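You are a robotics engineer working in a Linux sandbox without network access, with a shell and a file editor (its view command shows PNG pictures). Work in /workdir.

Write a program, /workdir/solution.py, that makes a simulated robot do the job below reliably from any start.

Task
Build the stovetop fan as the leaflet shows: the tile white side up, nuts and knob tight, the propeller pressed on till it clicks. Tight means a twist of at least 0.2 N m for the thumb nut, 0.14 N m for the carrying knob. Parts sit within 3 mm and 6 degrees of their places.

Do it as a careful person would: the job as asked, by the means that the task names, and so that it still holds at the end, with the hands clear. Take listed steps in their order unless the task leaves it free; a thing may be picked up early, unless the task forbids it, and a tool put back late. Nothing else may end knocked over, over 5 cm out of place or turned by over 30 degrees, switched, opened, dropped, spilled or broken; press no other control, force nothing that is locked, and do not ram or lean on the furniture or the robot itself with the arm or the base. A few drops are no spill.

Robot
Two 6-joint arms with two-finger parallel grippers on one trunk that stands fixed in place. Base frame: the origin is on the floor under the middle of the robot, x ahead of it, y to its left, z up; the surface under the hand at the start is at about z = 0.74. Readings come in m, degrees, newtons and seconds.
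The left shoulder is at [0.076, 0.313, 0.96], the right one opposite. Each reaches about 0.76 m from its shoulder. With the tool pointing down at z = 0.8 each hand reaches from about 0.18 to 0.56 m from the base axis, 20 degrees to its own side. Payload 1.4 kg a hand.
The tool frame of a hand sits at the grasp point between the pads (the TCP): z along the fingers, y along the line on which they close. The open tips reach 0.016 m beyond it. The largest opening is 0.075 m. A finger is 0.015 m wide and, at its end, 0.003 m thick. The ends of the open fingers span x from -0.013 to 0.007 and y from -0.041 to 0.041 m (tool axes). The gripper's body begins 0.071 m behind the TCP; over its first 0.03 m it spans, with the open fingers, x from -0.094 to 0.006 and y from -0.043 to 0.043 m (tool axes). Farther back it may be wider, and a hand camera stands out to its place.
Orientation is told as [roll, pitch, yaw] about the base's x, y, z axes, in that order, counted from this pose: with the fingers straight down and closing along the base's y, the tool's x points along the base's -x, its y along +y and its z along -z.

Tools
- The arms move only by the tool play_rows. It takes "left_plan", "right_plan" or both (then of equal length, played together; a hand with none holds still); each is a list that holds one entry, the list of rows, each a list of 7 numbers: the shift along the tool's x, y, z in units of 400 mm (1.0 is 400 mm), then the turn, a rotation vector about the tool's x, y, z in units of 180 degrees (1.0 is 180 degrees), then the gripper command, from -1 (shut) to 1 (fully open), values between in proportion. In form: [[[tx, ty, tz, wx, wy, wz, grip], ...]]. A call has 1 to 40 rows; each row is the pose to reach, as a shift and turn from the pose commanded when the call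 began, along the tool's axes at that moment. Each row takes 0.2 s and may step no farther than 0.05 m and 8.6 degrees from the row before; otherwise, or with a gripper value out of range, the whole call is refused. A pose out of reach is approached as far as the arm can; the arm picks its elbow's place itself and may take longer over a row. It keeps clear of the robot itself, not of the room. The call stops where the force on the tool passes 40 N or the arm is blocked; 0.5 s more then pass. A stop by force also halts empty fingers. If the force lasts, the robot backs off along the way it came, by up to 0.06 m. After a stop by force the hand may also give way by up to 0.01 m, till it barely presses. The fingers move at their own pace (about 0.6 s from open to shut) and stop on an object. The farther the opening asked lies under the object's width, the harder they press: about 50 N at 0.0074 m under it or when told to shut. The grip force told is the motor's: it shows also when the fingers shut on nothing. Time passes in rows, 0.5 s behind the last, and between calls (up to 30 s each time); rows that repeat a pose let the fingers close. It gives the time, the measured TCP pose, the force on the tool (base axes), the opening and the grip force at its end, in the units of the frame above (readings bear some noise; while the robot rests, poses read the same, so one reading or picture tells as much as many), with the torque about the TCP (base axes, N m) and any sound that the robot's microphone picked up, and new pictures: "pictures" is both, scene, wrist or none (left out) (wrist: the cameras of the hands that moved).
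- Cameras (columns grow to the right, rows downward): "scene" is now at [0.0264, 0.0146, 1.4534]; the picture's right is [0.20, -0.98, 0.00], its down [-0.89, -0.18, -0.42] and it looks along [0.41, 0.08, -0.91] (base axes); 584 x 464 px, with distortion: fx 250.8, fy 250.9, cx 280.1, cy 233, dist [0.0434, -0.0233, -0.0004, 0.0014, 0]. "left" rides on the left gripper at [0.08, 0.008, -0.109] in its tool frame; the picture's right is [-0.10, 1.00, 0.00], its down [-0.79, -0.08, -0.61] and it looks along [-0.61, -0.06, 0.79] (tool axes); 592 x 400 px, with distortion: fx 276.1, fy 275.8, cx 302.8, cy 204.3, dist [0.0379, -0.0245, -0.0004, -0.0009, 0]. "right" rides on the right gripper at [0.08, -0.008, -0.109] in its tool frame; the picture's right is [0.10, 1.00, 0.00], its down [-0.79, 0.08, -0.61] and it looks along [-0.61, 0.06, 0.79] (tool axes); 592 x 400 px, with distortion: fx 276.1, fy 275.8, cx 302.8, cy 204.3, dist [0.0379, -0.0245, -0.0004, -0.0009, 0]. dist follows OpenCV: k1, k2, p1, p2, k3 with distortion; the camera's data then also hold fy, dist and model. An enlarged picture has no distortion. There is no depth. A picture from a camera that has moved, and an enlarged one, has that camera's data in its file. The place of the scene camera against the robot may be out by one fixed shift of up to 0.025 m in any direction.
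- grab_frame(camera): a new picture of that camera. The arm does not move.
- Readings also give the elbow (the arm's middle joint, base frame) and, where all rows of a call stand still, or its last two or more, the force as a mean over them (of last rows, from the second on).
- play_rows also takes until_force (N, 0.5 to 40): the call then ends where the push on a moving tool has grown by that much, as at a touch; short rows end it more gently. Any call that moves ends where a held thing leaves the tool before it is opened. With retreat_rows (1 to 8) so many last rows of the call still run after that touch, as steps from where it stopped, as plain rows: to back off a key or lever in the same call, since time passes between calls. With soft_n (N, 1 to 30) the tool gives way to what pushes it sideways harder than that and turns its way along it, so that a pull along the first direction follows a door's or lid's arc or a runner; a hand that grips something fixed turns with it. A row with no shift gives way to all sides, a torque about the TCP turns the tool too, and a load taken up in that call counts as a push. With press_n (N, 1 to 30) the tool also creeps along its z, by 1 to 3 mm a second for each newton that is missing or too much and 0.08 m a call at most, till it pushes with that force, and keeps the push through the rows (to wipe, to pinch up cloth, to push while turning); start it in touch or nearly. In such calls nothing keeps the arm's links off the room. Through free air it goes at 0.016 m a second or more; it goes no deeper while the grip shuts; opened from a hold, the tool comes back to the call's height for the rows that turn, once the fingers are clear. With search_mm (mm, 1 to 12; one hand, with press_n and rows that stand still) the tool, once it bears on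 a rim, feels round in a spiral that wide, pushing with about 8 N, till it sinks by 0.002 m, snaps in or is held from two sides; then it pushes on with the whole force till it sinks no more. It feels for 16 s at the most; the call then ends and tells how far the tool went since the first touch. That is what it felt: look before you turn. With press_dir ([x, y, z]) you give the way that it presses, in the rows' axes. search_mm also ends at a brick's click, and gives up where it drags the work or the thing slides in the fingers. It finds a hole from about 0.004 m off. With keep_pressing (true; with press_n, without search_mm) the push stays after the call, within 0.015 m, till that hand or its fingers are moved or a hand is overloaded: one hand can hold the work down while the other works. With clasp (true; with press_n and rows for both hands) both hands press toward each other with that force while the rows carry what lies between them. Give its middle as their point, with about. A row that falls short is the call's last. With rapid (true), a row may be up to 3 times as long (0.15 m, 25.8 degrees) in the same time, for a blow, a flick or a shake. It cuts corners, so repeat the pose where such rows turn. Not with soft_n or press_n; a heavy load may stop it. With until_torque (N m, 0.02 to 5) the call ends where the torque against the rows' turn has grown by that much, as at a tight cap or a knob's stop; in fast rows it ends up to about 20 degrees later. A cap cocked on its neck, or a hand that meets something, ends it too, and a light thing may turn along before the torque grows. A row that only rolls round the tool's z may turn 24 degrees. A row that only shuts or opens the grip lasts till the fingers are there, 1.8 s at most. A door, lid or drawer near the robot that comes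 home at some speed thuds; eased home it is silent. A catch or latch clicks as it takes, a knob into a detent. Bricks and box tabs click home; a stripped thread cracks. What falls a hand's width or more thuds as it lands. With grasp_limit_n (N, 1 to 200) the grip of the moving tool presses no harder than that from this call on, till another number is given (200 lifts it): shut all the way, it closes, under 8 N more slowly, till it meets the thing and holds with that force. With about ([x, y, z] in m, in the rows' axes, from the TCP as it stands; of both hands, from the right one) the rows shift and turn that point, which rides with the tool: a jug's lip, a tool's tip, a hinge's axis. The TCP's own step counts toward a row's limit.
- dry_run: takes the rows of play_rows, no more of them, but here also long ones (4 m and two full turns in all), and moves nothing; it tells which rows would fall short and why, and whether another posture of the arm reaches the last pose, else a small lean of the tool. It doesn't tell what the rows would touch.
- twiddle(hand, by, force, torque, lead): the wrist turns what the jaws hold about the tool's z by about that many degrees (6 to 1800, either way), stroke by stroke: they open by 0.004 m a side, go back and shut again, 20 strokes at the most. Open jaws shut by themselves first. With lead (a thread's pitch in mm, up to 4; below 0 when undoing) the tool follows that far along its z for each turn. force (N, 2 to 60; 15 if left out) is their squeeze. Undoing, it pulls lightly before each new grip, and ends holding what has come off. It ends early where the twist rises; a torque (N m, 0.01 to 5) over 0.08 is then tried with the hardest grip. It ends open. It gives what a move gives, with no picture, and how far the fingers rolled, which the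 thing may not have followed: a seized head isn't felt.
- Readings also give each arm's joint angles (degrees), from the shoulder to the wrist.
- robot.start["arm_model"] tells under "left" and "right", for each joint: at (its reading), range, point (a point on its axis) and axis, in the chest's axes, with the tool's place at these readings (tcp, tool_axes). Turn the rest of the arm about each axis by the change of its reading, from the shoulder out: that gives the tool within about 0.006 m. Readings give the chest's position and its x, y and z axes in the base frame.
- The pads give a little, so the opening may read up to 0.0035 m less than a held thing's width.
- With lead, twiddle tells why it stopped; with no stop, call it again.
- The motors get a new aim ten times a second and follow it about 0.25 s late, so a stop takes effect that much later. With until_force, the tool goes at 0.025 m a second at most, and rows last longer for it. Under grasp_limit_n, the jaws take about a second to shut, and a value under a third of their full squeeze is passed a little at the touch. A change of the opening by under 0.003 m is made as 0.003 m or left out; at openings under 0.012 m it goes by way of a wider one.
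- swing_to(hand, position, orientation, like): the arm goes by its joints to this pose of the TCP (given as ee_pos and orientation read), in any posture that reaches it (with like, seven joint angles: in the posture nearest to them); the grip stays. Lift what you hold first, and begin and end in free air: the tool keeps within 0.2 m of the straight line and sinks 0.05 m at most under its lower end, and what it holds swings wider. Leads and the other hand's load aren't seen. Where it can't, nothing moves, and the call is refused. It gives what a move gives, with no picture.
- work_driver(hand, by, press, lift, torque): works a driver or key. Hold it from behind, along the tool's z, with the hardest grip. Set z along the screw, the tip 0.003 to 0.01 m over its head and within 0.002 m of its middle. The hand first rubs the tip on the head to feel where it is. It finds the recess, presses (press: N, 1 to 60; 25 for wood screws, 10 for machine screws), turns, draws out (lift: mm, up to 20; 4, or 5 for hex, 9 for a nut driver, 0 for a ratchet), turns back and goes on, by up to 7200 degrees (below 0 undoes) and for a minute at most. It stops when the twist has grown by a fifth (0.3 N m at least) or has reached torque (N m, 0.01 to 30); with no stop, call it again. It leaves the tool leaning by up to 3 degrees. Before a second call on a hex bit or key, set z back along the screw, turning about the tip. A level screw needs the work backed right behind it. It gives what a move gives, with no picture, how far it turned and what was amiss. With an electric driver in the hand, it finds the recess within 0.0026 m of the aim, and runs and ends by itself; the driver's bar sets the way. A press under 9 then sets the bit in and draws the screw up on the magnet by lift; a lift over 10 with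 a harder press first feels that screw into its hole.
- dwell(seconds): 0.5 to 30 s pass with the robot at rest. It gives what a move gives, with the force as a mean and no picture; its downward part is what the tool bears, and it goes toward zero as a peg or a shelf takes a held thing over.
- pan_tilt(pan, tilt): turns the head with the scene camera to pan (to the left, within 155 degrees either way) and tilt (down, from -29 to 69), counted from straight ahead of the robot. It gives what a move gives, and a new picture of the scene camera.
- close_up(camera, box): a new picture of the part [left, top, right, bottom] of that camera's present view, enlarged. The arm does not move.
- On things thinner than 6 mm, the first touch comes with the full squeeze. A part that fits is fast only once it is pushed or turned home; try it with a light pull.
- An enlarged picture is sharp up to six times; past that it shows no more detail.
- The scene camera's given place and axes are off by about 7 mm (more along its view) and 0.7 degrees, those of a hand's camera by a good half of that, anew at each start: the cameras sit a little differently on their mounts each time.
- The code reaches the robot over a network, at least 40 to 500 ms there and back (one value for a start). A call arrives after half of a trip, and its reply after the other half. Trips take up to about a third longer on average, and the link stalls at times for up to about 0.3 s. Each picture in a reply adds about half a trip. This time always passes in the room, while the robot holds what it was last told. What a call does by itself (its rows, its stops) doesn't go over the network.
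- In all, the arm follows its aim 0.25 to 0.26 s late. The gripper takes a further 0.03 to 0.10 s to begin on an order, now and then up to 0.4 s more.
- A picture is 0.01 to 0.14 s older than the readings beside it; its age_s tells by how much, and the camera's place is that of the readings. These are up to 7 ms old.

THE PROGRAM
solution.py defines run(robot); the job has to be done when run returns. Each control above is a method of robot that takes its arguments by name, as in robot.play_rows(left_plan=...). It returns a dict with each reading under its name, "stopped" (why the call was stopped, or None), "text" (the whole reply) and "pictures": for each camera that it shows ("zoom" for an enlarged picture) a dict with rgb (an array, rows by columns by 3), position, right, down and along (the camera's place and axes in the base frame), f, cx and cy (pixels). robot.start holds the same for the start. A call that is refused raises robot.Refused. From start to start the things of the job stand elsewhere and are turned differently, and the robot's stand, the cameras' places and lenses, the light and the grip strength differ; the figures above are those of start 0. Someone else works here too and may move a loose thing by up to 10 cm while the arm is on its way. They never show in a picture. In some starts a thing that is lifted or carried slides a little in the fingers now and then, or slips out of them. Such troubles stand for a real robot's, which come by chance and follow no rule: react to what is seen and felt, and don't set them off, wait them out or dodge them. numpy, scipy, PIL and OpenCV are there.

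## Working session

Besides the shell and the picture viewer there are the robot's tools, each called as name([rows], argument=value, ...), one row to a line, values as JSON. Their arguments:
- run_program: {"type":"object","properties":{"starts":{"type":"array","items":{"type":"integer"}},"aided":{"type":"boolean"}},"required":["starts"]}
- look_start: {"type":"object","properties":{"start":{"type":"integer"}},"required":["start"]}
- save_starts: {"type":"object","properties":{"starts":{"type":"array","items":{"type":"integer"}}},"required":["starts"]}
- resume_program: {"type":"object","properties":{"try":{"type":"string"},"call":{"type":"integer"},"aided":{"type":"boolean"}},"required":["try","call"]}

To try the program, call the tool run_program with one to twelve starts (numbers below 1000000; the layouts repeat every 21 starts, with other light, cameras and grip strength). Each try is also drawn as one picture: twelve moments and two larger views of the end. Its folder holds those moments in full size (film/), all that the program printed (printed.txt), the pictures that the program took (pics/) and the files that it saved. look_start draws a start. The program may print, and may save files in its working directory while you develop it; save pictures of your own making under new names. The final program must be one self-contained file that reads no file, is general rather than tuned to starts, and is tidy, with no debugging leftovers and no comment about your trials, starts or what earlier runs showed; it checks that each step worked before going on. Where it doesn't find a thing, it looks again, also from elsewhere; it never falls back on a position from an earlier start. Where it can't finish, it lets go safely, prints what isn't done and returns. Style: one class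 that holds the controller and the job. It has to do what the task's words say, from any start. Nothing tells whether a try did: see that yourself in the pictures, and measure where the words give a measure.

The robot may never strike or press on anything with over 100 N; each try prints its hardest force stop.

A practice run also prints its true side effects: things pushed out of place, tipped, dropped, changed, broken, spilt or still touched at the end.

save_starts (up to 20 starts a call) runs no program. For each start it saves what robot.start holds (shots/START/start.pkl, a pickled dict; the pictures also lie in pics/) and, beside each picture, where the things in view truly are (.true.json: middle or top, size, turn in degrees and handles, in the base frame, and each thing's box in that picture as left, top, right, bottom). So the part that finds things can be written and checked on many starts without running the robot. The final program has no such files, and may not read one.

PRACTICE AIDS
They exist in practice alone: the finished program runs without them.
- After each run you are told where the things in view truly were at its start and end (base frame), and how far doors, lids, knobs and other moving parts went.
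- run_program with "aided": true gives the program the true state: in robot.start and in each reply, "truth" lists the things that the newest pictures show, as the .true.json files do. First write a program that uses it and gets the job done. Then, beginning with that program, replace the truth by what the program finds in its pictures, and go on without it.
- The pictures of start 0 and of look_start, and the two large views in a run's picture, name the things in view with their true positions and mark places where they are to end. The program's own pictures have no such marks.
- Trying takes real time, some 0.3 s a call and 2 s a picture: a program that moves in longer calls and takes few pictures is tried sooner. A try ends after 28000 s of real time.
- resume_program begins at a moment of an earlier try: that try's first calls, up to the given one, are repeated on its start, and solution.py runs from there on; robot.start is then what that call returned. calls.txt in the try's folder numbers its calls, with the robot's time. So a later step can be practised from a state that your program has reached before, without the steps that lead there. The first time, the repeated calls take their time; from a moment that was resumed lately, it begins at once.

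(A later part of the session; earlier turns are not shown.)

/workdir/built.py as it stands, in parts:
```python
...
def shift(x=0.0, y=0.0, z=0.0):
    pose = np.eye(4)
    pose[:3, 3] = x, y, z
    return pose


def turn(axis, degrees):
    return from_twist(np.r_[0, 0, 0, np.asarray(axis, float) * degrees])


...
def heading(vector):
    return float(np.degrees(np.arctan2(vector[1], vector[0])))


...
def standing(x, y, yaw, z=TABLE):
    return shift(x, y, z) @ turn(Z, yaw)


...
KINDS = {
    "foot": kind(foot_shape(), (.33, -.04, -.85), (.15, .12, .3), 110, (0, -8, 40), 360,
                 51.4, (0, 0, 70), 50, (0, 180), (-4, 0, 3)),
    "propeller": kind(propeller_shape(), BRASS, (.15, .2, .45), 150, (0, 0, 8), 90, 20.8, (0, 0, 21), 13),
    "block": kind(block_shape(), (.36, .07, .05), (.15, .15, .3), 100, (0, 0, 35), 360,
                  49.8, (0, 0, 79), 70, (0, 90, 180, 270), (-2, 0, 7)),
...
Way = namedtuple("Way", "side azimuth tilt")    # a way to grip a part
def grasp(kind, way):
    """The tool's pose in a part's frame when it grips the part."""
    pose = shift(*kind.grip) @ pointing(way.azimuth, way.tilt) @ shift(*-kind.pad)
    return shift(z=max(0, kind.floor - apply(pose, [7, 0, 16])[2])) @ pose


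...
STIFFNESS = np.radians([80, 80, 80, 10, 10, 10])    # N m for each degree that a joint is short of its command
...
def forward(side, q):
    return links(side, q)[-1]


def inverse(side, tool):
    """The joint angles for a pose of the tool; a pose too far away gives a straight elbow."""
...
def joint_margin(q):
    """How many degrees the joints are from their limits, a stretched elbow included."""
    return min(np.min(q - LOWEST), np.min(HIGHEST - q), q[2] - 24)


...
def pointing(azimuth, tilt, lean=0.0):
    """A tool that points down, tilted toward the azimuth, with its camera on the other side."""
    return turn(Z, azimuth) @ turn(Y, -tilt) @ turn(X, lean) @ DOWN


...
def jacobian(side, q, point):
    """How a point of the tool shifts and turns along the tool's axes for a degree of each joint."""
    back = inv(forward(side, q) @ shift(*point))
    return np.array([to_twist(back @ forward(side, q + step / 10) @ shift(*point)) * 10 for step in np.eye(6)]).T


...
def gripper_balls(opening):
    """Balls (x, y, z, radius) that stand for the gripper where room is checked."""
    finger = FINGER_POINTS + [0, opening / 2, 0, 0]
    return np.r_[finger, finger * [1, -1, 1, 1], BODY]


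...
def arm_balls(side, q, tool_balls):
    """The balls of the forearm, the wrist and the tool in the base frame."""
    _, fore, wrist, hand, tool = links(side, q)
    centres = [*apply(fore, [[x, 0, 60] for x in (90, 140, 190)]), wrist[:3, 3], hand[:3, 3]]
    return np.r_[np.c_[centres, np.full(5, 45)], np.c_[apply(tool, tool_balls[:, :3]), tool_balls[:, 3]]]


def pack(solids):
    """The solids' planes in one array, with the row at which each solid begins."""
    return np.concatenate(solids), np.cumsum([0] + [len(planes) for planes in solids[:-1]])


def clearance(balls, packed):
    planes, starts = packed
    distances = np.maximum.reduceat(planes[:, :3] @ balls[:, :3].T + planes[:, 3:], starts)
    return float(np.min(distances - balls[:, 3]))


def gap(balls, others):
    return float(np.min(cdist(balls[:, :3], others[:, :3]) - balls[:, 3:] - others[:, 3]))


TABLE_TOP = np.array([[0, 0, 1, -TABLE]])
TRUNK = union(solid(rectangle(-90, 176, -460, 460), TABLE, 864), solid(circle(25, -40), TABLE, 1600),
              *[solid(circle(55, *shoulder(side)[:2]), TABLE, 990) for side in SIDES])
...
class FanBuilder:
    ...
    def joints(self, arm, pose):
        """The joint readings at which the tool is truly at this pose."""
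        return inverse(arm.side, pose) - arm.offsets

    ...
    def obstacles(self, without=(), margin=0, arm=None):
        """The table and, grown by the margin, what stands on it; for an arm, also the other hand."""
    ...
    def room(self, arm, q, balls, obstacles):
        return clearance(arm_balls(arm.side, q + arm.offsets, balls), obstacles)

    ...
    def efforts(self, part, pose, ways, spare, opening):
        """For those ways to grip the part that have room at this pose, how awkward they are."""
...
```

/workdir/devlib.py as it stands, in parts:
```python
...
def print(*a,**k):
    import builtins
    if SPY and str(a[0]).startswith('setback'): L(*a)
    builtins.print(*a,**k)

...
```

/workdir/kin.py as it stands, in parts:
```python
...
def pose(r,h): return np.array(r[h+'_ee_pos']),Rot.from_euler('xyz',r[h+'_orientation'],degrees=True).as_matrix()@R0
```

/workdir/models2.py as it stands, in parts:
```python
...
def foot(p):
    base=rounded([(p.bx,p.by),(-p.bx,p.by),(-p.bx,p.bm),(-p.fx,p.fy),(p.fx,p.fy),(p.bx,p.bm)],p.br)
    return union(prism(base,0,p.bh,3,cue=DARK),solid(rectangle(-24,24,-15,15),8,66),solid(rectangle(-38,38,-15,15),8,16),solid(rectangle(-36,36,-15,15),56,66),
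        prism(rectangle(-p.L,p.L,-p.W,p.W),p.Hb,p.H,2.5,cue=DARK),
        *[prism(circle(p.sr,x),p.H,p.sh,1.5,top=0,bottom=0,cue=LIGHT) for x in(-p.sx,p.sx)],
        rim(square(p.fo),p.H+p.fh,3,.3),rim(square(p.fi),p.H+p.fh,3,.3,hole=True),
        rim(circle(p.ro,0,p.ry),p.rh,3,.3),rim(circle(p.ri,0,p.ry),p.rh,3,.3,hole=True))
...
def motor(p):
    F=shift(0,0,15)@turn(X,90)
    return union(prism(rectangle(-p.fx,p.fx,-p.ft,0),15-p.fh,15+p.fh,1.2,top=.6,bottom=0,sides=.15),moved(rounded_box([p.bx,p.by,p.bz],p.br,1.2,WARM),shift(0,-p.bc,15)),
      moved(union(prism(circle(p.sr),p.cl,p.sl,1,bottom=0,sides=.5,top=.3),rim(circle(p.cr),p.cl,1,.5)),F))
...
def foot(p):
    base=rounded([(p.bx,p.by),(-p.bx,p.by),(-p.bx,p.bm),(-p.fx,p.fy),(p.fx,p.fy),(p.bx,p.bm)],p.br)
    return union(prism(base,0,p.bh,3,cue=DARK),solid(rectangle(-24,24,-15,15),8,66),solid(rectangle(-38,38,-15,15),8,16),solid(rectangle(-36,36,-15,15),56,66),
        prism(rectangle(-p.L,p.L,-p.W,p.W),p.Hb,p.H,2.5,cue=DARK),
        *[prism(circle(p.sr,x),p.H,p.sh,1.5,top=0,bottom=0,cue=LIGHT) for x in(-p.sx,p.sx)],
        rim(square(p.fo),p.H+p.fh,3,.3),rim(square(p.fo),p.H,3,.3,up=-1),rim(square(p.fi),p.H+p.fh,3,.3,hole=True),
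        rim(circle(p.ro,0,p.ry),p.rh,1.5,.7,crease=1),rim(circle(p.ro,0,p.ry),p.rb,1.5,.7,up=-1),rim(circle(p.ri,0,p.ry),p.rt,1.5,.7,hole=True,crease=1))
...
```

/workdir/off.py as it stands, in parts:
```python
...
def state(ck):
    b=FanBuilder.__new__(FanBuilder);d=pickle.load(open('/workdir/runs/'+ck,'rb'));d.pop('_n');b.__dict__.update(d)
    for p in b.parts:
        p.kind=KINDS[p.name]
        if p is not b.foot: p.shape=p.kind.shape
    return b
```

```bash
cd /workdir; cat src/o_screwing.py src/p_job.py devlib.py dev_a.py mk.sh lg ed.py off.py; cat dev_b.py dev_c.py | head -80
```

```text
    # ------------------------------------------------------------ nuts and knob

    def sweep(self, arm, part, seat):
        """The tool's poses on the fan along the longest stroke in which it has room to turn the part on."""
        best = []
        for tilt in (0, 10):
            ways = [Way(arm.side, azimuth % 360, tilt) for azimuth in range(720, 0, -SWEEP_STEP)]
            efforts = self.efforts(part, self.foot.pose @ seat, set(ways), 3, part.kind.width + 8)
            for easy, run in itertools.groupby(ways, lambda way: efforts.get(way, 99) - tilt < 30):
                run = list(run)
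                if easy:
                    best = max(best, run[max(0, len(run) // 2 - 12):][:25], key=len)
        return [seat @ grasp(part.kind, way) for way in best]

    def twist(self, arm):
        """The torque with which the tool turns something on, the wrist's own friction included."""
        return -arm.torque @ self.tool(arm)[:3, 2]

    def gauge(self, arm, part, seat, height):
        """How far over its seat the part is on its stud, where it is expected at that height."""
        picture = self.look_at_fan(arm, apply(seat, part.kind.middle))
        known = ([picture], leeway([.3, .3, 3, .3, .3, .1]), self.blockers([part]))
        pose, quality = max((fit_pose(part.shape, self.foot.pose @ seat @ shift(z=height + more), *known, 2)
                             for more in (0, 1.5)), key=lambda fit: fit[1])
        if quality < SEEN:
            raise Setback(f"the {part.name} does not show on its stud")
        part.pose = pose
        return (inv(self.foot.pose @ seat) @ pose)[2, 3]

    def straddle(self, arm, part, tool):
        """Centres the open fingers on a part of the fan; the tool's pose is given on the fan."""
        for _ in range(4):
            self.look_at_fan(arm, apply(tool, part.kind.pad))
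            goal = self.foot.pose @ tool
            if np.linalg.norm(apply(goal, part.kind.pad) - apply(self.tool(arm), part.kind.pad)) < 1.8:
                break
            self.nudge(arm, goal, part.kind.pad, np.diag([1, 1, 1, .5, .5, .2]), False)

    def run_down(self, arm, part, sweep, strokes):
        """Turns the part with so many strokes of a light grip, or till it begins to resist."""
        wide, light = part.kind.width + 8, part.width - 2
        path = [self.joints(arm, self.foot.pose @ tool) for tool in sweep]
        for _ in range(strokes):
            back = self.lead(arm, path[::-1], 1)
            forth = self.lead(arm, path[1:], 1, path[0], back[-1])
            self.insist(arm, [arm.aim, *back, back[-1], back[-1], *forth],
                        [wide] * (len(back) + 2) + [light] * (len(forth) + 1))
            if self.twist(arm) > RESISTING:
                break
        self.let_go(arm, wide)

    def tighten(self, arm, part, sweep, torque):
        """One stroke in small steps, with a hard grip that also presses the fan to the table. Gives
        the greatest twist; it ends at the torque, or where the fingers or the fan slip."""
        self.follow(arm, [self.joints(arm, self.foot.pose @ tool) for tool in sweep[::-1]], 1, False)
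        self.straddle(arm, part, sweep[0])
        self.grip(arm, 0)
        if abs(arm.width - part.kind.width) > 4:
            raise Setback(f"the fingers do not hold the {part.name}")
        tool, last, twists, turned, strained = self.tool(arm), arm.q, [0, 0], 0, 0
        axis = shift(*apply(tool, part.kind.pad))
        self.bear(arm, -PRESS * Z, part.kind.pad)
        self.insist(arm, self.lead(arm, [last] * 3, 1))
        while turned < SWEEP_STEP * (len(sweep) - 1) and strained < 22:
            if np.mean(twists[-2:]) > torque or twists[-1] > torque + .06:
                break
            step = np.clip(25 * (torque - twists[-1]), 1.5, 9)
            turned, strained = turned + step, (strained + step) * (max(twists[-2:]) > RESISTING)
            q = self.joints(arm, axis @ turn(Z, -turned) @ inv(axis) @ tool)
            self.bear(arm, -PRESS * Z, part.kind.pad)
            self.insist(arm, self.lead(arm, [q], 1, last, arm.aim))
            last = q
            twists.append(self.twist(arm))
        self.let_go(arm, part.kind.width + 8)
        return max(np.convolve(twists, [.5, .5]).max(), max(twists) - .06)

    def screw_down(self, part, seat, torque):
        """Runs a part that sits on its stud down the thread, and tightens it."""
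        fan, height = self.foot, THREAD
        sweeps = {side: self.sweep(arm, part, seat @ shift(z=2.5)) for side, arm in self.arms.items()}
        arm = self.arms[max(sweeps, key=lambda side: len(sweeps[side]))]
        sweep = sweeps[arm.side]
        if len(sweep) < 5:
            raise Setback(f"there is no room to turn the {part.name}")
        descent = SWEEP_STEP * (len(sweep) - 1) / 360 * PITCH
        self.park(self.other(arm))
        self.grip(arm, part.kind.width + 8)
        self.travel(arm, fan.pose @ shift(z=22) @ sweep[-1])
        self.look_at_fan(arm, seat[:3, 3], 15)
        for _ in range(10):
            height = self.gauge(arm, part, seat, height)
            self.slide(arm, fan.pose @ sweep[-1], free=False)
            strokes = int(min(height - 1, 2) / descent)
            if strokes < 1:
                break
            self.look_at_fan(arm, seat[:3, 3])
            self.run_down(arm, part, sweep, strokes)
            height -= strokes * descent
            self.slide(arm, fan.pose @ shift(z=22) @ sweep[-1])
        else:
            raise Setback(f"the {part.name} does not go down its stud")
        for _ in range(int(2 / descent)):
            if self.tighten(arm, part, sweep, torque) > torque - .05:
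                break
            self.look_at_fan(arm, seat[:3, 3])
        else:
            raise Setback(f"the {part.name} does not get tight")
        self.slide(arm, shift(z=22) @ self.tool(arm))
        return arm
    # ------------------------------------------------------------ the job

    def choose(self, name):
        """The loose part of that name that lies on the fan already, or else nearest to it."""
        return min((part for part in self.parts if part.name == name),
                   key=lambda part: np.inf if part.pose is None else np.linalg.norm((part.pose - self.foot.pose)[:2, 3]))

    def free_hands(self):
        """Puts down what the hands hold, and draws them back."""
        for arm in self.arms.values():
            part = arm.load
            if part is not None and arm.width < part.kind.width - 5:
                part.pose, part.hand, arm.load = None, None, None
            if arm.load is None:
                self.let_go(arm, min(OPEN, arm.width + 8))
                self.withdraw(arm)
        for arm in self.arms.values():
            if arm.load is not None:
                self.slide(arm, shift(z=35) @ self.tool(arm))
                self.put(arm.load, self.plan_hop(arm.load, lambda pose: True, [arm.load.way])[1])

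    def attempt(self, task):
        """Does a task; after a setback, frees the hands, looks round and tries again."""
        for attempt in range(6):
            try:
                if attempt:
                    self.free_hands()
                    self.survey()
                return task()
            except Setback as setback:
                print(f"setback: {setback}")
        raise Setback("it did not work in six attempts")
import pickle,os
np.set_printoptions(precision=2,suppress=True,linewidth=200)
def truth_pose(t):
    n=t['name'].split()[-1]; c=np.array(t['centre'])*1000
    return standing(c[0],c[1],t['yaw'])@shift(*{'foot':(0,18.5,0),'block':(0,3.5,0),'motor':(0,21.5,0)}.get(n,(0,0,0)))
def small(p): return {k:(np.clip(np.rint(v),0,255).astype(np.uint8) if k=='image' else v) for k,v in p.items() if isinstance(k,str)}
def draw(pic,shape,pose,blockers=(),g=.7,a=None):
    if a is None: a=np.ascontiguousarray((255*(np.clip(pic['image'][:,:,::-1],0,255)/255.)**g).astype(np.uint8))
    e=visible_edges(shape,pose,pic,blockers)
    if len(e['index']):
      e['spread']=np.hypot(.6,.15*e['scale']);e['offset'],e['merit']=edge_candidates(pic,e,4);gap,tr=match_edges(e,e['pixel'],e['spread'])
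      for u,t in zip(e['pixel'],tr): cv2.circle(a,tuple(np.rint(u*16).astype(int)),12,(0,255,0) if t>.4 else (0,0,255),-1,cv2.LINE_AA,4)
    return a
class Spy:
    """wraps the robot: counts calls, logs"""
    def __init__(s,robot,n=0): s._r=robot;s.n=n;s.start=robot.start;s.Refused=robot.Refused;s.t=0;s.truth=None;s.log=open('log.txt','w',buffering=1)
    def __getattr__(s,name):
        f=getattr(s._r,name)
        def g(**k):
            s.n+=1;r=f(**k);s.t=r.get('time',s.t);s.last=r
            if r.get('truth'): s.truth=r['truth']
            odd=[x for x in r if not x.startswith(('left_','right_','chest','head','time','stopped','text','pictures','truth')) and 'times; it has' not in x and 'joints allow' not in x]
            if odd: L('ODD',name,{x:r[x] for x in odd})
            if r.get('stopped') or name in('twiddle',) or 'press_n' in k: L(name,{a:b for a,b in k.items() if 'plan' not in a},'->',' | '.join(l for l in r['text'].split('\n') if not l.startswith(('left_','right_','chest','head','time','left joints','right joints')))[:600])
            return r
        return g
SPY=None
def L(*a):
    print(f'[{SPY.n} {SPY.t:.0f}s]',*a,file=SPY.log)
_search,_fit=search_pose,fit_pose
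def named(shape): return next((n for n,k in KINDS.items() if len(k.shape['point'])==len(shape['point']) and len(k.shape['solids'])==len(shape['solids'])),'fan' if len(shape['point'])>300 else 'fing')
DEPTH=[0];FITS=[]
def record(shape,pictures,blockers,pose,q,guess):
    d=to_twist(inv(guess)@pose);L(f'  fit {named(shape)} q={q:.2f} at',pose[:3,3],f'yaw {heading(pose[:3,0]):.1f} tilt {angle_between(pose[:3,2],Z):.1f} d',d)
    os.makedirs('fits',exist_ok=True)
    for i,p in enumerate(pictures): cv2.imwrite(f'fits/{SPY.n:04d}_{named(shape)}{i}.jpg',draw(p,shape,pose,blockers),[1,88])
    FITS.append(dict(n=SPY.n,name=named(shape),pose=pose,q=q,blockers=blockers,guess=guess,pics=[dict(small(p),image=cv2.imencode('.png',small(p)['image'])[1]) for p in pictures]))
def search_pose(shape,guesses,pictures,stiffness,blockers=(),*a,**k):
    DEPTH[0]+=1;pose,q=_search(shape,guesses,pictures,stiffness,blockers,*a,**k);DEPTH[0]-=1
    record(shape,pictures,blockers,pose,q,guesses[len(guesses)//2]);return pose,q
def fit_pose(shape,pose0,pictures,stiffness,blockers=(),*a,**k):
    pose,q=_fit(shape,pose0,pictures,stiffness,blockers,*a,**k)
    if not DEPTH[0]: record(shape,pictures,blockers,pose,q,pose0)
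    return pose,q
_follow=FanBuilder.follow
def follow(s,arm,path,*a,**k):
    q0=arm.q;r=_follow(s,arm,path,*a,**k);e=arm.q-path[-1]
    L(f'    mv {arm.side[0]} {arm.load.name if arm.load else ""} d',np.round(path[-1]-q0,1),'err',e,'mm',np.round((forward(arm.side,arm.q)-forward(arm.side,path[-1]))[:3,3],1),'F',arm.force,'sag',np.round(arm.sag,1));return r
FanBuilder.follow=follow
_watch=FanBuilder.watch
def watch(s,arm,seat,*a,**k):
    r=_watch(s,arm,seat,*a,**k);L('WATCH',arm.load.name,r[:3,3],'tilt',np.round(np.degrees(r[:2,2]),1),f'yaw {heading(r[:3,0]):.1f} q {arm.load.clarity:.2f} fan',np.round(s.foot.pose[:3,3],1),np.round(np.degrees(s.foot.pose[2,:2]),1));return r
FanBuilder.watch=watch
def part(b,name): return next(p for p in b.parts if p.name==name)
def begin(robot,ck=None):
    global SPY
    SPY=Spy(robot)
    if ck is None: return FanBuilder(SPY)
    b=FanBuilder.__new__(FanBuilder);d=pickle.load(open('/workdir/runs/'+ck,'rb'));SPY.n=d.pop('_n');b.__dict__.update(d);b.robot=SPY
    for p in b.parts:
        p.kind=KINDS[p.name]
        if hasattr(p,'way'): p.way=Way(*p.way)
        if p is not b.foot or len(b.parts)==11: p.shape=p.kind.shape
    if not hasattr(b,'seats'): b.seats={'block':shift(-.8,0,84),'motor':shift(-.4,-25.5,123.6)}
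    for a in b.arms.values():
        if not hasattr(a,'strain'): a.strain=np.zeros(6)
    return b
def save(b,name):
    d={k:v for k,v in b.__dict__.items() if k!='robot'};d['_n']=SPY.n
    W=[(p,p.way) for p in b.parts if hasattr(p,'way')]
    for p,w in W: p.way=tuple(w)
    pickle.dump(d,open(f'{name}.pkl','wb'))
    for p,w in W: p.way=w
    L('checkpoint',name);print('ck',name,SPY.n,end='; ')
def guarded(f):
    def run(robot):
        import traceback
        try: f(robot)
        except Exception as e: L(traceback.format_exc());print('EXC',repr(e)[:200])
        pickle.dump(FITS,open('fits.pkl','wb'));pickle.dump(KD,open('kd.pkl','wb'))
    return run
def stereo(b,arms,t,guess,tag=''):
    pics=[];keep=b.foot.pose
    for a in arms:
        b.foot.pose=keep
        p=b.look_at_fan(a,guess[:3,3],15 if not hasattr(a,'seen') else 4);a.seen=1
        pics.append(dict(p,pose=keep@inv(b.foot.pose)@p['pose']))
    b.foot.pose=keep
    P,q=fit_pose(t.shape,keep@guess,pics,leeway([5,5,5,5,5,5]),b.blockers([t]),3)
    R=inv(keep)@P;L('STEREO',tag,R[:3,3],'tilt',np.round(np.degrees(R[:2,2]),1),f'yaw {heading(R[:3,0]):.1f} q {q:.2f}');return R
def snap(b,o,pt,r=22):
    pic=b.zoom(o.side,apply(b.foot.pose,[pt]),r);cv2.imwrite(f'side{SPY.n:04d}.png',(255*(pic['image'][::-1,::-1,::-1].clip(0,255)/255)**.7).astype(np.uint8))
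_send=FanBuilder.send;KD=[]
def send(s,arm,aims,*a,**k):
    r=_send(s,arm,aims,*a,**k);KD.append((SPY.n,arm.side,arm.aim,arm.q,arm.force,arm.torque,arm.load.name if arm.load else '',SPY.last.get(arm.side+'_grasp_force'),arm.width));return r
FanBuilder.send=send
_measure=FanBuilder.measure
def measure(s,arm,p,seat):
    r=_measure(s,arm,p,seat);L('MEASURE',p.name,to_twist(r));return r
FanBuilder.measure=measure
_pick=FanBuilder.pick
def pick(s,p,way):
    L('PICK',p.name,tuple(way),p.pose[:2,3]);return _pick(s,p,way)
FanBuilder.pick=pick
def print(*a,**k):
    import builtins
    if SPY and str(a[0]).startswith('setback'): L(*a)
    builtins.print(*a,**k)

_gauge=FanBuilder.gauge
def gauge(s,arm,p,seat,h):
    r=_gauge(s,arm,p,seat,h);L(f'GAUGE {p.name} {r:.2f} expected {h:.2f} fan',s.foot.pose[:2,3],f'{heading(s.foot.pose[:3,0]):.1f}');return r
FanBuilder.gauge=gauge
_twist=FanBuilder.twist;TW=[]
def twist(s,arm):
    r=_twist(s,arm);TW.append(r);return r
FanBuilder.twist=twist
def logged(name):
    f=getattr(FanBuilder,name)
    def g(s,arm,p,sw,*a):
        TW.clear();r=f(s,arm,p,sw,*a);L(name.upper(),arm.side,len(sw),a,r,'T',np.array(TW),'fan',s.foot.pose[:2,3],f'{heading(s.foot.pose[:3,0]):.1f} hand',to_twist(inv(s.foot.pose@sw[-1])@s.tool(arm))[[0,1,2,5]]);return r
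    setattr(FanBuilder,name,g)
logged('run_down');logged('tighten')
@guarded
def run(robot):
    b=begin(robot)
    for arm in b.arms.values(): b.find_mount(arm)
    b.cameras['scene']=make_picture(b.call('pan_tilt',pan=0,tilt=55)['pictures']['scene'])
    b.survey();b.calibrate();b.survey()
    L([a.offsets for a in b.arms.values()],to_twist(b.head_error))
    for p in b.parts: L(p.name,None if p.pose is None else (p.pose[:3,3],round(heading(p.pose[:3,0]))))
    save(b,'cal')
#!/bin/bash
cd /workdir; python3 - "$@" <<'P'
import sys,glob
parts=[open(f).read().rstrip('\n') for f in sorted(glob.glob('src/*.py'))]
out=''
for p in parts: out+=('' if not out else '\n\n' if p.startswith('    ') else '\n\n\n')+p
open('built.py','w').write(out+'\n')
for f in sys.argv[1:]: out+='\n\n\n'+open(f).read()
open('solution.py','w').write(out.rstrip('\n')+'\n')
P
#!/bin/bash
# lg RUN : log without fits and moves
grep -v "  fit\|  mv\|^    \|^  File" /workdir/runs/$1*/log.txt | cut -c1-${2:-170}
def sub(f,a,b,c=1):
    f=f if '.' in f else next(__import__('glob').iglob(f'src/{f}_*.py'))
    s=open(f).read(); assert a in s,(f,a); open(f,'w').write(s.replace(a,b) if c==0 else s.replace(a,b,c))
def setfn(f,name,new):
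    """replace the def called name (method or function) by new text"""
    import re
    f=f if '.' in f else next(__import__('glob').iglob(f'src/{f}_*.py'))
    s=open(f).read();m=re.search(r'^( *)def '+name+r'\(',s,re.M);assert m,(f,name);ind=m.group(1)
    e=re.search(r'\n+(?= {0,%d}\S)'%len(ind),s[m.end():]);end=m.end()+e.start() if e else len(s.rstrip('\n'))
    new=new.strip('\n')
    open(f,'w').write(s[:m.start()]+new+s[end:] if new else s[:m.start()].rstrip('\n')+s[end:])
import pickle
exec(open('built.py').read())
np.set_printoptions(precision=1,suppress=True,linewidth=200)
def state(ck):
    b=FanBuilder.__new__(FanBuilder);d=pickle.load(open('/workdir/runs/'+ck,'rb'));d.pop('_n');b.__dict__.update(d)
    for p in b.parts:
        p.kind=KINDS[p.name]
        if p is not b.foot: p.shape=p.kind.shape
    return b
def height(b,a,n,seat):
    fan=b.foot
    pic=b.look_at_fan(a,apply(seat,n.kind.middle))
    pose,q=fit_pose(n.shape,fan.pose@seat@shift(z=n.h),[pic],leeway([.1,.1,3,.1,.1,.1]),b.blockers([n]),2)
    n.h=(inv(fan.pose@seat)@pose)[2,3];n.pose=pose;L(f'HEIGHT {n.h:.2f} q {q:.2f} fan',fan.pose[:3,3],round(heading(fan.pose[:3,0]),1))
@guarded
def run(robot):
    b=begin(robot,'037_start1/nut1.pkl');b.note(robot.start)
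    f=b.front;r=b.rear
    seat=shift(60*SIDES[f.side],0,90.6)
    n=b.choose('nut')
    n.h=6
    sw=b.sweep(f,n,seat@shift(z=2))
    keep=b.foot.pose
    b.steady(r,sw);L('steady',r.force,r.aim-r.q);b.foot.pose=keep
    b.slide(f,b.foot.pose@shift(z=20)@sw[-1]);height(b,f,n,seat)
    save(b,'held')
    b.slide(f,b.foot.pose@sw[-1],.4,False);b.look_at_fan(f,seat[:3,3]);L('hand',to_twist(inv(b.foot.pose@sw[-1])@b.tool(f)))
    hi=0
    for k in b.run_down(f,n,sw):
        L('stroke',k,f'T {b.twist(f):.2f} w {f.width:.1f} g',SPY.last['right_grasp_force'],'F',f.force,'lag',f.aim-f.q,'holder',r.force)
        hi+=b.twist(f)>.19
        if k%8==7 or hi>=3:
            b.grip(f,n.kind.width+8);b.slide(f,b.foot.pose@shift(z=20)@sw[-1]);height(b,f,n,seat)
            b.slide(f,b.foot.pose@sw[-1],.4,False);b.look_at_fan(f,seat[:3,3]);L('hand',to_twist(inv(b.foot.pose@sw[-1])@b.tool(f)))
            if hi>=3 and n.h<1.5: break
            hi=0
    save(b,'down')
@guarded
def run(robot):
    b=begin(robot,'047_start1/motorover.pkl');b.note(robot.start)
    r=b.rear;f=b.front
    m=f.load;seat=shift(0,-26.4,123.6)
    b.bring=lambda *a:f
    b.slot_in(m,seat,28.2,(35,40,45));del b.bring
    save(b,'motorin')
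    b.confirm(f,m,seat)
    save(b,'motor')
```

```bash
cd /workdir; ls runs | tail -12; ls runs/050_start1 runs/050_start1/film; ls pics tmp | head -60; cat dev_c.py; tail -30 runs/050_start1/printed.txt | cut -c1-300
```

```text
039_start1
040_start1
041_start1
042_start1
043_start1
044_start1
045_start1
046_start1
047_start1
048_start1
049_start1
050_start1
runs/050_start1:
calls.txt
film
film.png
fits
fits.pkl
kd.pkl
log.txt
motor.pkl
motorin.pkl
pics
printed.txt
solution.py

runs/050_start1/film:
00_2287s.png
01_2287s.png
02_2287s.png
03_2411s.png
04_2411s.png
05_2411s.png
06_2411s.png
07_2411s.png
08_2411s.png
09_2412s.png
10_2412s.png
11_2412s.png
pics:

tmp:
O.pkl
V.pkl
V2.pkl
m.png
m2.png
m3.png
@guarded
def run(robot):
    b=begin(robot,'047_start1/motorover.pkl');b.note(robot.start)
    r=b.rear;f=b.front
    m=f.load;seat=shift(0,-26.4,123.6)
    b.bring=lambda *a:f
    b.slot_in(m,seat,28.2,(35,40,45));del b.bring
    save(b,'motorin')
    b.confirm(f,m,seat)
    save(b,'motor')
ck motorin 1361; ck motor 1366; 
```

View /workdir/runs/050_start1/film.png

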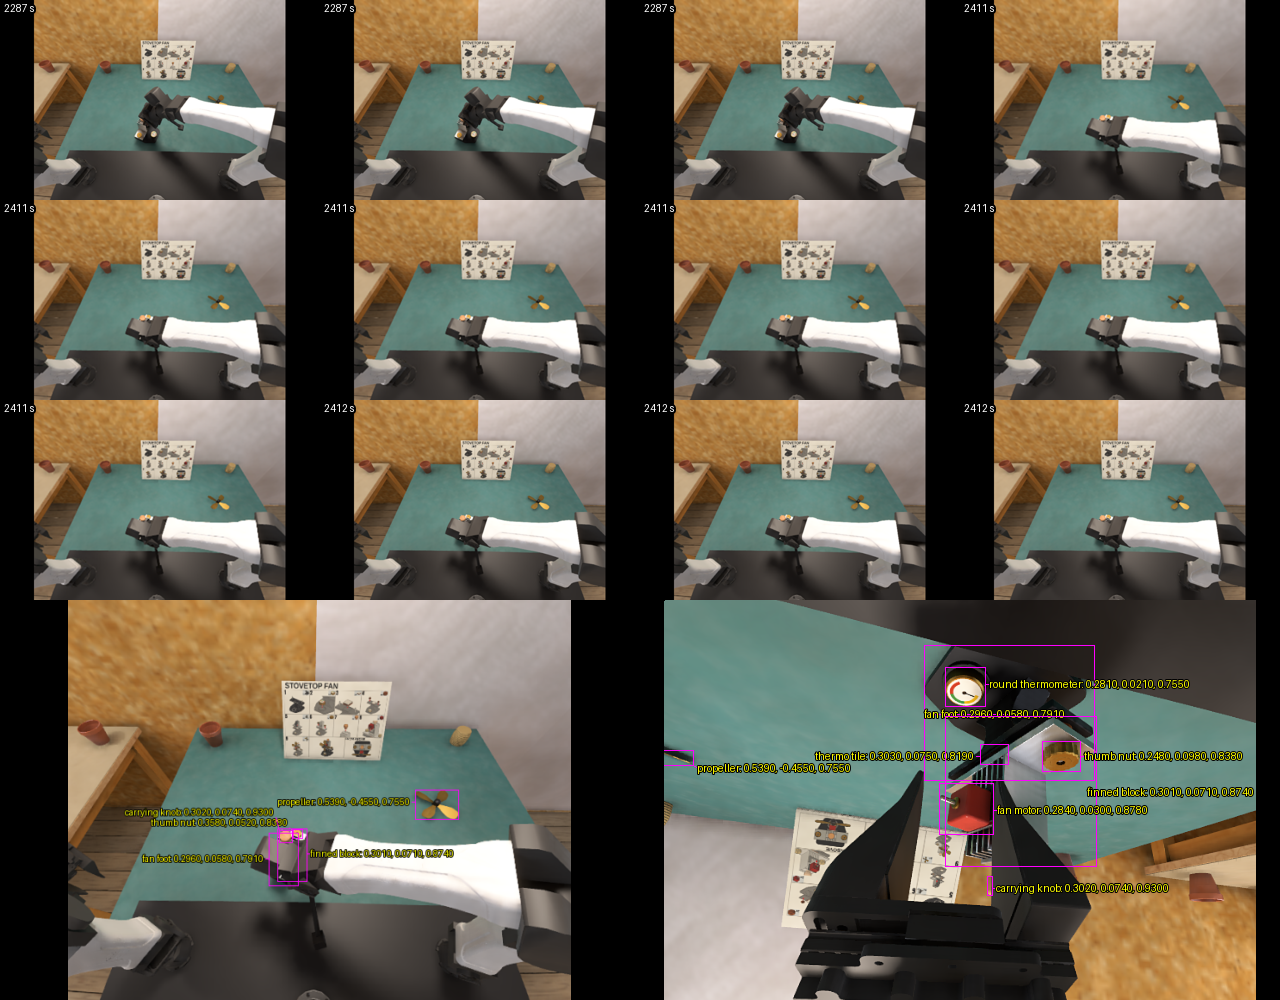

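View /workdir/start0/pics/000_scene.png

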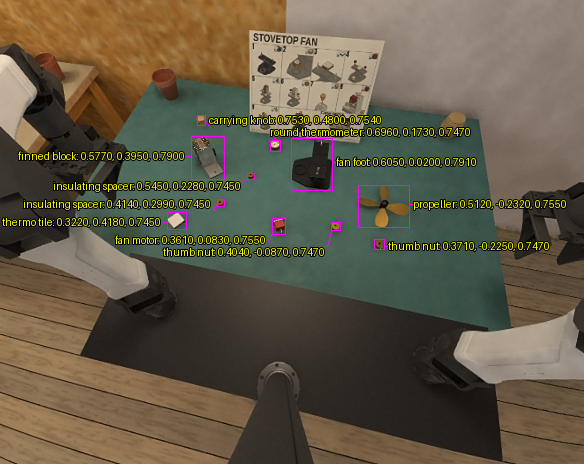

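```bash
cd /workdir; cat > t.py <<'E'
from off import *
b=state('050_start1/motor.pkl')
for a in b.arms.values(): a.strain=np.zeros(6)
print(b.seats,b.foot.pose,b.front.side)
p=b.parts[1];print(p.name,p.pose[:3,3],heading(p.pose[:3,0]))
seat=b.seats['motor']@shift(0,-31.5,15)@turn(X,90)
ways=b.ways(p,(-25,-30,-35,-40),['right'])
e=b.efforts(p,b.foot.pose@seat,ways,4,30)
for w in sorted(e,key=e.get): 
    t=b.foot.pose@seat@grasp(p.kind,w);t2=b.foot.pose@seat@shift(z=30)@grasp(p.kind,w)
    print(w,round(e[w]),b.joints(b.front,t),round(b.room(b.front,b.joints(b.front,t2),gripper_balls(21),pack(TRUNK['solids']))),round(joint_margin(b.joints(b.front,t2))))
for tilt in (30,35,40,45,50,55,60):
    t=b.foot.pose@shift(0,12,138)@pointing(-90,tilt)@shift(0,0,-8)
    q=b.joints(b.rear,t);print(tilt,q,round(b.room(b.rear,q,gripper_balls(75),b.obstacles())),round(b.room(b.rear,q,gripper_balls(75),pack(TRUNK['solids']))))
E
./mk.sh; python3 t.py
```

```text
Traceback (most recent call last):
  File "/workdir/t.py", line 4, in <module>
    print(b.seats,b.foot.pose,b.front.side)
          ^^^^^^^
AttributeError: 'FanBuilder' object has no attribute 'seats'
```

```bash
cd /workdir; cat >> off.py <<'E'
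_state=state
def state(ck):
    b=_state(ck)
    if not hasattr(b,'seats'): b.seats={'block':shift(-.8,0,84),'motor':shift(-.4,-25.5,123.6)}
    for a in b.arms.values():
        if not hasattr(a,'strain'): a.strain=np.zeros(6)
    return b
E
python3 t.py
```

```text
{'block': array([[ 1. ,  0. ,  0. , -0.8],
       [ 0. ,  1. ,  0. ,  0. ],
       [ 0. ,  0. ,  1. , 84. ],
       [ 0. ,  0. ,  0. ,  1. ]]), 'motor': array([[  1. ,   0. ,   0. ,  -0.4],
       [  0. ,   1. ,   0. , -25.5],
       [  0. ,   0. ,   1. , 123.6],
       [  0. ,   0. ,   0. ,   1. ]])} [[  0.9   0.4   0.  295.1]
 [ -0.4   0.9  -0.   66.4]
 [ -0.    0.    1.  744. ]
 [  0.    0.    0.    1. ]] right
propeller [ 517.5 -462.4  749.2] 45.93674895926713
Way(side='right', azimuth=75, tilt=-35) 39 [ 41.8  -3.  146.3 -17.7  59.6   3.6] -3 19
Way(side='right', azimuth=60, tilt=-35) 42 [ 35.6   3.4 143.3 -17.9  46.3  10.7] -2 22
Way(side='right', azimuth=75, tilt=-40) 44 [ 42.5  -1.8 140.9  -7.9  60.5   1.2] 6 24
Way(side='right', azimuth=45, tilt=-35) 44 [ 30.9  11.2 140.8 -21.1  34.4  19.4] -2 25
Way(side='right', azimuth=60, tilt=-40) 46 [ 36.1   4.7 137.5  -6.7  46.5   6.4] 5 28
Way(side='right', azimuth=105, tilt=-30) 47 [ 56.5  -8.1 157.5 -34.6  86.7 -10.8] -1 7
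Way(side='right', azimuth=45, tilt=-40) 49 [ 31.3  12.5 134.4  -7.4  33.9  12.4] 7 26
Way(side='right', azimuth=105, tilt=-25) 51 [ 55.1  -6.  161.9 -45.8  83.9 -11. ] 3 2
Way(side='right', azimuth=30, tilt=-35) 51 [ 27.8  19.9 139.5 -30.1  23.9  32.1] -1 15
Way(side='right', azimuth=120, tilt=-30) 55 [ 64.4  -5.  160.4 -43.3 100.7 -20.4] 1 3
Way(side='right', azimuth=120, tilt=-25) 57 [ 62.6  -2.3 164.5 -54.7  96.6 -21.7] 3 -1
Way(side='right', azimuth=30, tilt=-40) 58 [ 28.1  20.8 132.3 -12.1  22.5  21.3] 9 14
Way(side='right', azimuth=135, tilt=-30) 63 [ 71.5   3.  162.8 -57.3 113.4 -31.6] 3 1
Way(side='right', azimuth=15, tilt=-35) 72 [ 26.   31.1 140.4 -54.7  15.5  55.9] -1 6
Way(side='right', azimuth=15, tilt=-40) 82 [ 26.2  29.9 133.3 -30.7  12.4  40.6] 11 4
30 [ 34.9  11.7 111.9  48.1  62.6 -77.8] 12 71
35 [ 32.3  11.6 113.3  47.2  57.5 -80.2] 9 73
40 [ 29.6  11.8 114.4  46.6  52.3 -82.7] 6 75
45 [ 27.1  12.5 115.4  46.3  47.2 -85.5] 1 76
50 [ 24.7  13.6 116.   46.4  42.1 -88.5] 9 78
55 [ 22.4  15.2 116.4  47.1  37.  -92.1] 13 79
60 [ 20.3  17.3 116.4  48.6  32.1 -96.2] 13 80
```

```bash
cd /workdir; cat > t.py <<'E'
from off import *
K=KINDS['propeller']
seat=shift(0,-57,138.6)@turn(X,90)
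TR=pack([TABLE_TOP]+TRUNK['solids'])
def strain(side,q,F,pt):
    lev=jacobian(side,q,pt)[:3].T*180/np.pi/1000
    return lev@(F@forward(side,q)[:3,:3])/STIFFNESS
def ev(side,T,F,pt,op,back=None):
    q=inverse(side,T);m=joint_margin(q)
    if back is not None: m=min(m,joint_margin(inverse(side,back)))
    if m<6: return None
    c=clearance(arm_balls(side,q,gripper_balls(op)),TR)
    if back is not None: c=min(c,clearance(arm_balls(side,inverse(side,back),gripper_balls(op)),TR))
    if c<15: return None
    s=strain(side,q,F,pt);mc=joint_margin(q+s)
    cc=clearance(arm_balls(side,q+s,gripper_balls(op)),TR)
    if mc<0 or cc<15: return None
    return dict(q=q,s=s,m=m,c=c,mc=mc,cc=cc,d=(forward(side,q+s)-T)[:3,3],balls=arm_balls(side,q+s,gripper_balls(op)),cost=np.abs(s[3:]).max())
out=[]
for x in range(300,481,30):
  for y in range(-60,181,40):
    for yaw in range(-60,31,15):
        fan=standing(x,y,yaw);F=fan[:3,1]*25
        fr=[(ev('right',fan@seat@grasp(K,Way('right',az,t)),F,K.pad,21,fan@seat@shift(z=25)@grasp(K,Way('right',az,t))),az,t) for az in range(45,136,15) for t in (0,-10,-20,-30)]
        fr=[f for f in fr if f[0]]
        if not fr: continue
        re=[(ev('left',fan@shift(0,12,138)@pointing(-90,t)@shift(0,0,-8),-F,[0,0,8],50),t) for t in (40,50,60,70,80)]
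        re=[r for r in re if r[0]]
        if not re: continue
        f=min(fr,key=lambda f:f[0]['cost']);r=min(re,key=lambda f:f[0]['cost'])
        out.append((max(f[0]['cost'],r[0]['cost']),x,y,yaw,f,r,gap(f[0]['balls'],r[0]['balls'])))
out.sort(key=lambda o:o[0])
for o in out[:14]+[o for o in out if o[1]<=330][:10]:
    f,r=o[4][0],o[5][0]
    print(o[1:4],o[4][1:],o[5][1:],'s',f['s'],r['s'],'m',round(f['m']),round(r['m']),'d',f['d'].round(),r['d'].round(),'gap',round(o[6]))
E
python3 t.py
```

```text
(330, 20, 0) (75, -10) (80,) s [ 4.8 -0.4 -1.5 -4.3 -4.2  0. ] [ 4.8 -0.5 -2.1 -5.5 -4.4  0. ] m 6 17 d [-15.  28.  20.] [-16. -32.  28.] gap 16
(300, 60, 0) (45, -10) (80,) s [ 4.3 -0.5 -2.1 -4.5  3.6  0. ] [ 4.3 -0.4 -1.6 -4.3 -5.8  0. ] m 6 12 d [ 5. 27. 13.] [-16. -25.  23.] gap 23
(300, 20, 0) (75, -10) (80,) s [ 4.3 -0.4 -1.7 -4.6 -3.6  0. ] [ 4.3 -0.6 -2.4 -5.9 -3.9  0. ] m 7 16 d [-10.  24.  21.] [-11. -29.  30.] gap 22
(360, 20, 0) (90, -10) (80,) s [ 5.4 -0.4 -1.4 -4.1 -6.1  0. ] [ 5.4 -0.5 -1.9 -5.1 -4.7  0. ] m 8 15 d [-23.  34.  24.] [-21. -36.  27.] gap 14
(360, -60, -15) (90, -10) (80,) s [ 4.1 -0.4 -1.7 -4.5 -5.6  0. ] [ 6.9 -0.4 -1.3 -4.  -6.1  0. ] m 8 11 d [-7. 26. 24.] [-46. -40.  24.] gap 3
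(330, 60, 0) (60, -10) (80,) s [ 4.8 -0.5 -2.  -5.1  0.3  0. ] [ 4.8 -0.3 -1.4 -3.9 -6.3  0. ] m 8 11 d [-5. 30. 19.] [-20. -29.  23.] gap 12
(360, 140, 15) (75, -10) (80,) s [ 7.2 -0.3 -1.2 -4.1 -4.6  0. ] [ 4.4 -0.3 -1.3 -3.8 -6.4  0. ] m 6 10 d [-46.  44.  22.] [-11. -30.  23.] gap 4
(390, 20, 0) (90, -10) (80,) s [ 5.9 -0.3 -1.3 -3.8 -6.5  0. ] [ 5.9 -0.4 -1.7 -4.8 -5.1  0. ] m 7 14 d [-28.  40.  24.] [-26. -41.  26.] gap 9
(330, 140, 15) (75, -10) (80,) s [ 6.7 -0.4 -1.4 -4.5 -3.8  0. ] [ 3.9 -0.3 -1.3 -3.7 -6.5  0. ] m 8 10 d [-40.  39.  22.] [-10. -25.  23.] gap 13
(390, 140, 15) (90, -10) (80,) s [ 7.7 -0.3 -1.1 -3.7 -6.6  0. ] [ 5.  -0.3 -1.3 -3.8 -6.4  0. ] m 8 10 d [-57.  49.  24.] [-13. -35.  23.] gap 4
(360, 60, 0) (60, -10) (80,) s [ 5.4 -0.5 -1.8 -4.8 -0.2  0. ] [ 5.4 -0.3 -1.2 -3.6 -6.7  0. ] m 7 10 d [-11.  34.  18.] [-24. -34.  23.] gap 3
(390, -60, -15) (90, -10) (80,) s [ 4.6 -0.4 -1.6 -4.4 -5.6  0. ] [ 7.4 -0.3 -1.1 -3.6 -6.7  0. ] m 8 9 d [-9. 31. 24.] [-52. -45.  24.] gap 2
(420, 20, 0) (90, -10) (80,) s [ 6.4 -0.3 -1.1 -3.6 -6.8  0. ] [ 6.4 -0.4 -1.5 -4.5 -5.5  0. ] m 7 13 d [-32.  46.  24.] [-30. -46.  25.] gap 5
(390, 60, 0) (60, -10) (80,) s [ 5.9 -0.4 -1.6 -4.6 -0.8  0. ] [ 5.9 -0.3 -1.1 -3.4 -7.1  0. ] m 6 9 d [-16.  39.  17.] [-28. -39.  24.] gap 3
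(330, 20, 0) (75, -10) (80,) s [ 4.8 -0.4 -1.5 -4.3 -4.2  0. ] [ 4.8 -0.5 -2.1 -5.5 -4.4  0. ] m 6 17 d [-15.  28.  20.] [-16. -32.  28.] gap 16
(300, 60, 0) (45, -10) (80,) s [ 4.3 -0.5 -2.1 -4.5  3.6  0. ] [ 4.3 -0.4 -1.6 -4.3 -5.8  0. ] m 6 12 d [ 5. 27. 13.] [-16. -25.  23.] gap 23
(300, 20, 0) (75, -10) (80,) s [ 4.3 -0.4 -1.7 -4.6 -3.6  0. ] [ 4.3 -0.6 -2.4 -5.9 -3.9  0. ] m 7 16 d [-10.  24.  21.] [-11. -29.  30.] gap 22
(330, 60, 0) (60, -10) (80,) s [ 4.8 -0.5 -2.  -5.1  0.3  0. ] [ 4.8 -0.3 -1.4 -3.9 -6.3  0. ] m 8 11 d [-5. 30. 19.] [-20. -29.  23.] gap 12
(330, 140, 15) (75, -10) (80,) s [ 6.7 -0.4 -1.4 -4.5 -3.8  0. ] [ 3.9 -0.3 -1.3 -3.7 -6.5  0. ] m 8 10 d [-40.  39.  22.] [-10. -25.  23.] gap 13
(330, 100, 15) (90, -10) (80,) s [ 6.5 -0.3 -1.1 -3.4 -7.1  0. ] [ 3.7 -0.6 -2.3 -5.8 -4.1  0. ] m 6 8 d [-43.  36.  24.] [ -0. -25.  29.] gap 11
(330, -20, -15) (60, -10) (80,) s [ 3.4 -0.6 -2.3 -5.4  1.   0. ] [ 6.1 -0.3 -1.  -3.2 -7.3  0. ] m 9 8 d [13. 18. 19.] [-40. -33.  24.] gap 9
(300, -20, -15) (60, -20) (80,) s [ 2.8 -0.6 -2.7 -9.1 -3.7  0. ] [ 5.6 -0.3 -1.3 -3.8 -6.5  0. ] m 14 10 d [17. 22. 33.] [-34. -29.  24.] gap 13
(300, -60, -15) (60, -20) (80,) s [ 3.  -0.4 -1.7 -6.4 -9.2  0. ] [ 5.8 -0.5 -1.8 -5.  -4.8  0. ] m 11 15 d [ 7. 23. 33.] [-34. -32.  27.] gap 10
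(330, -60, -15) (60, -20) (80,) s [ 3.6 -0.4 -1.7 -6.3 -9.3  0. ] [ 6.3 -0.4 -1.5 -4.5 -5.5  0. ] m 11 13 d [ 5. 27. 33.] [-40. -36.  25.] gap 8
```

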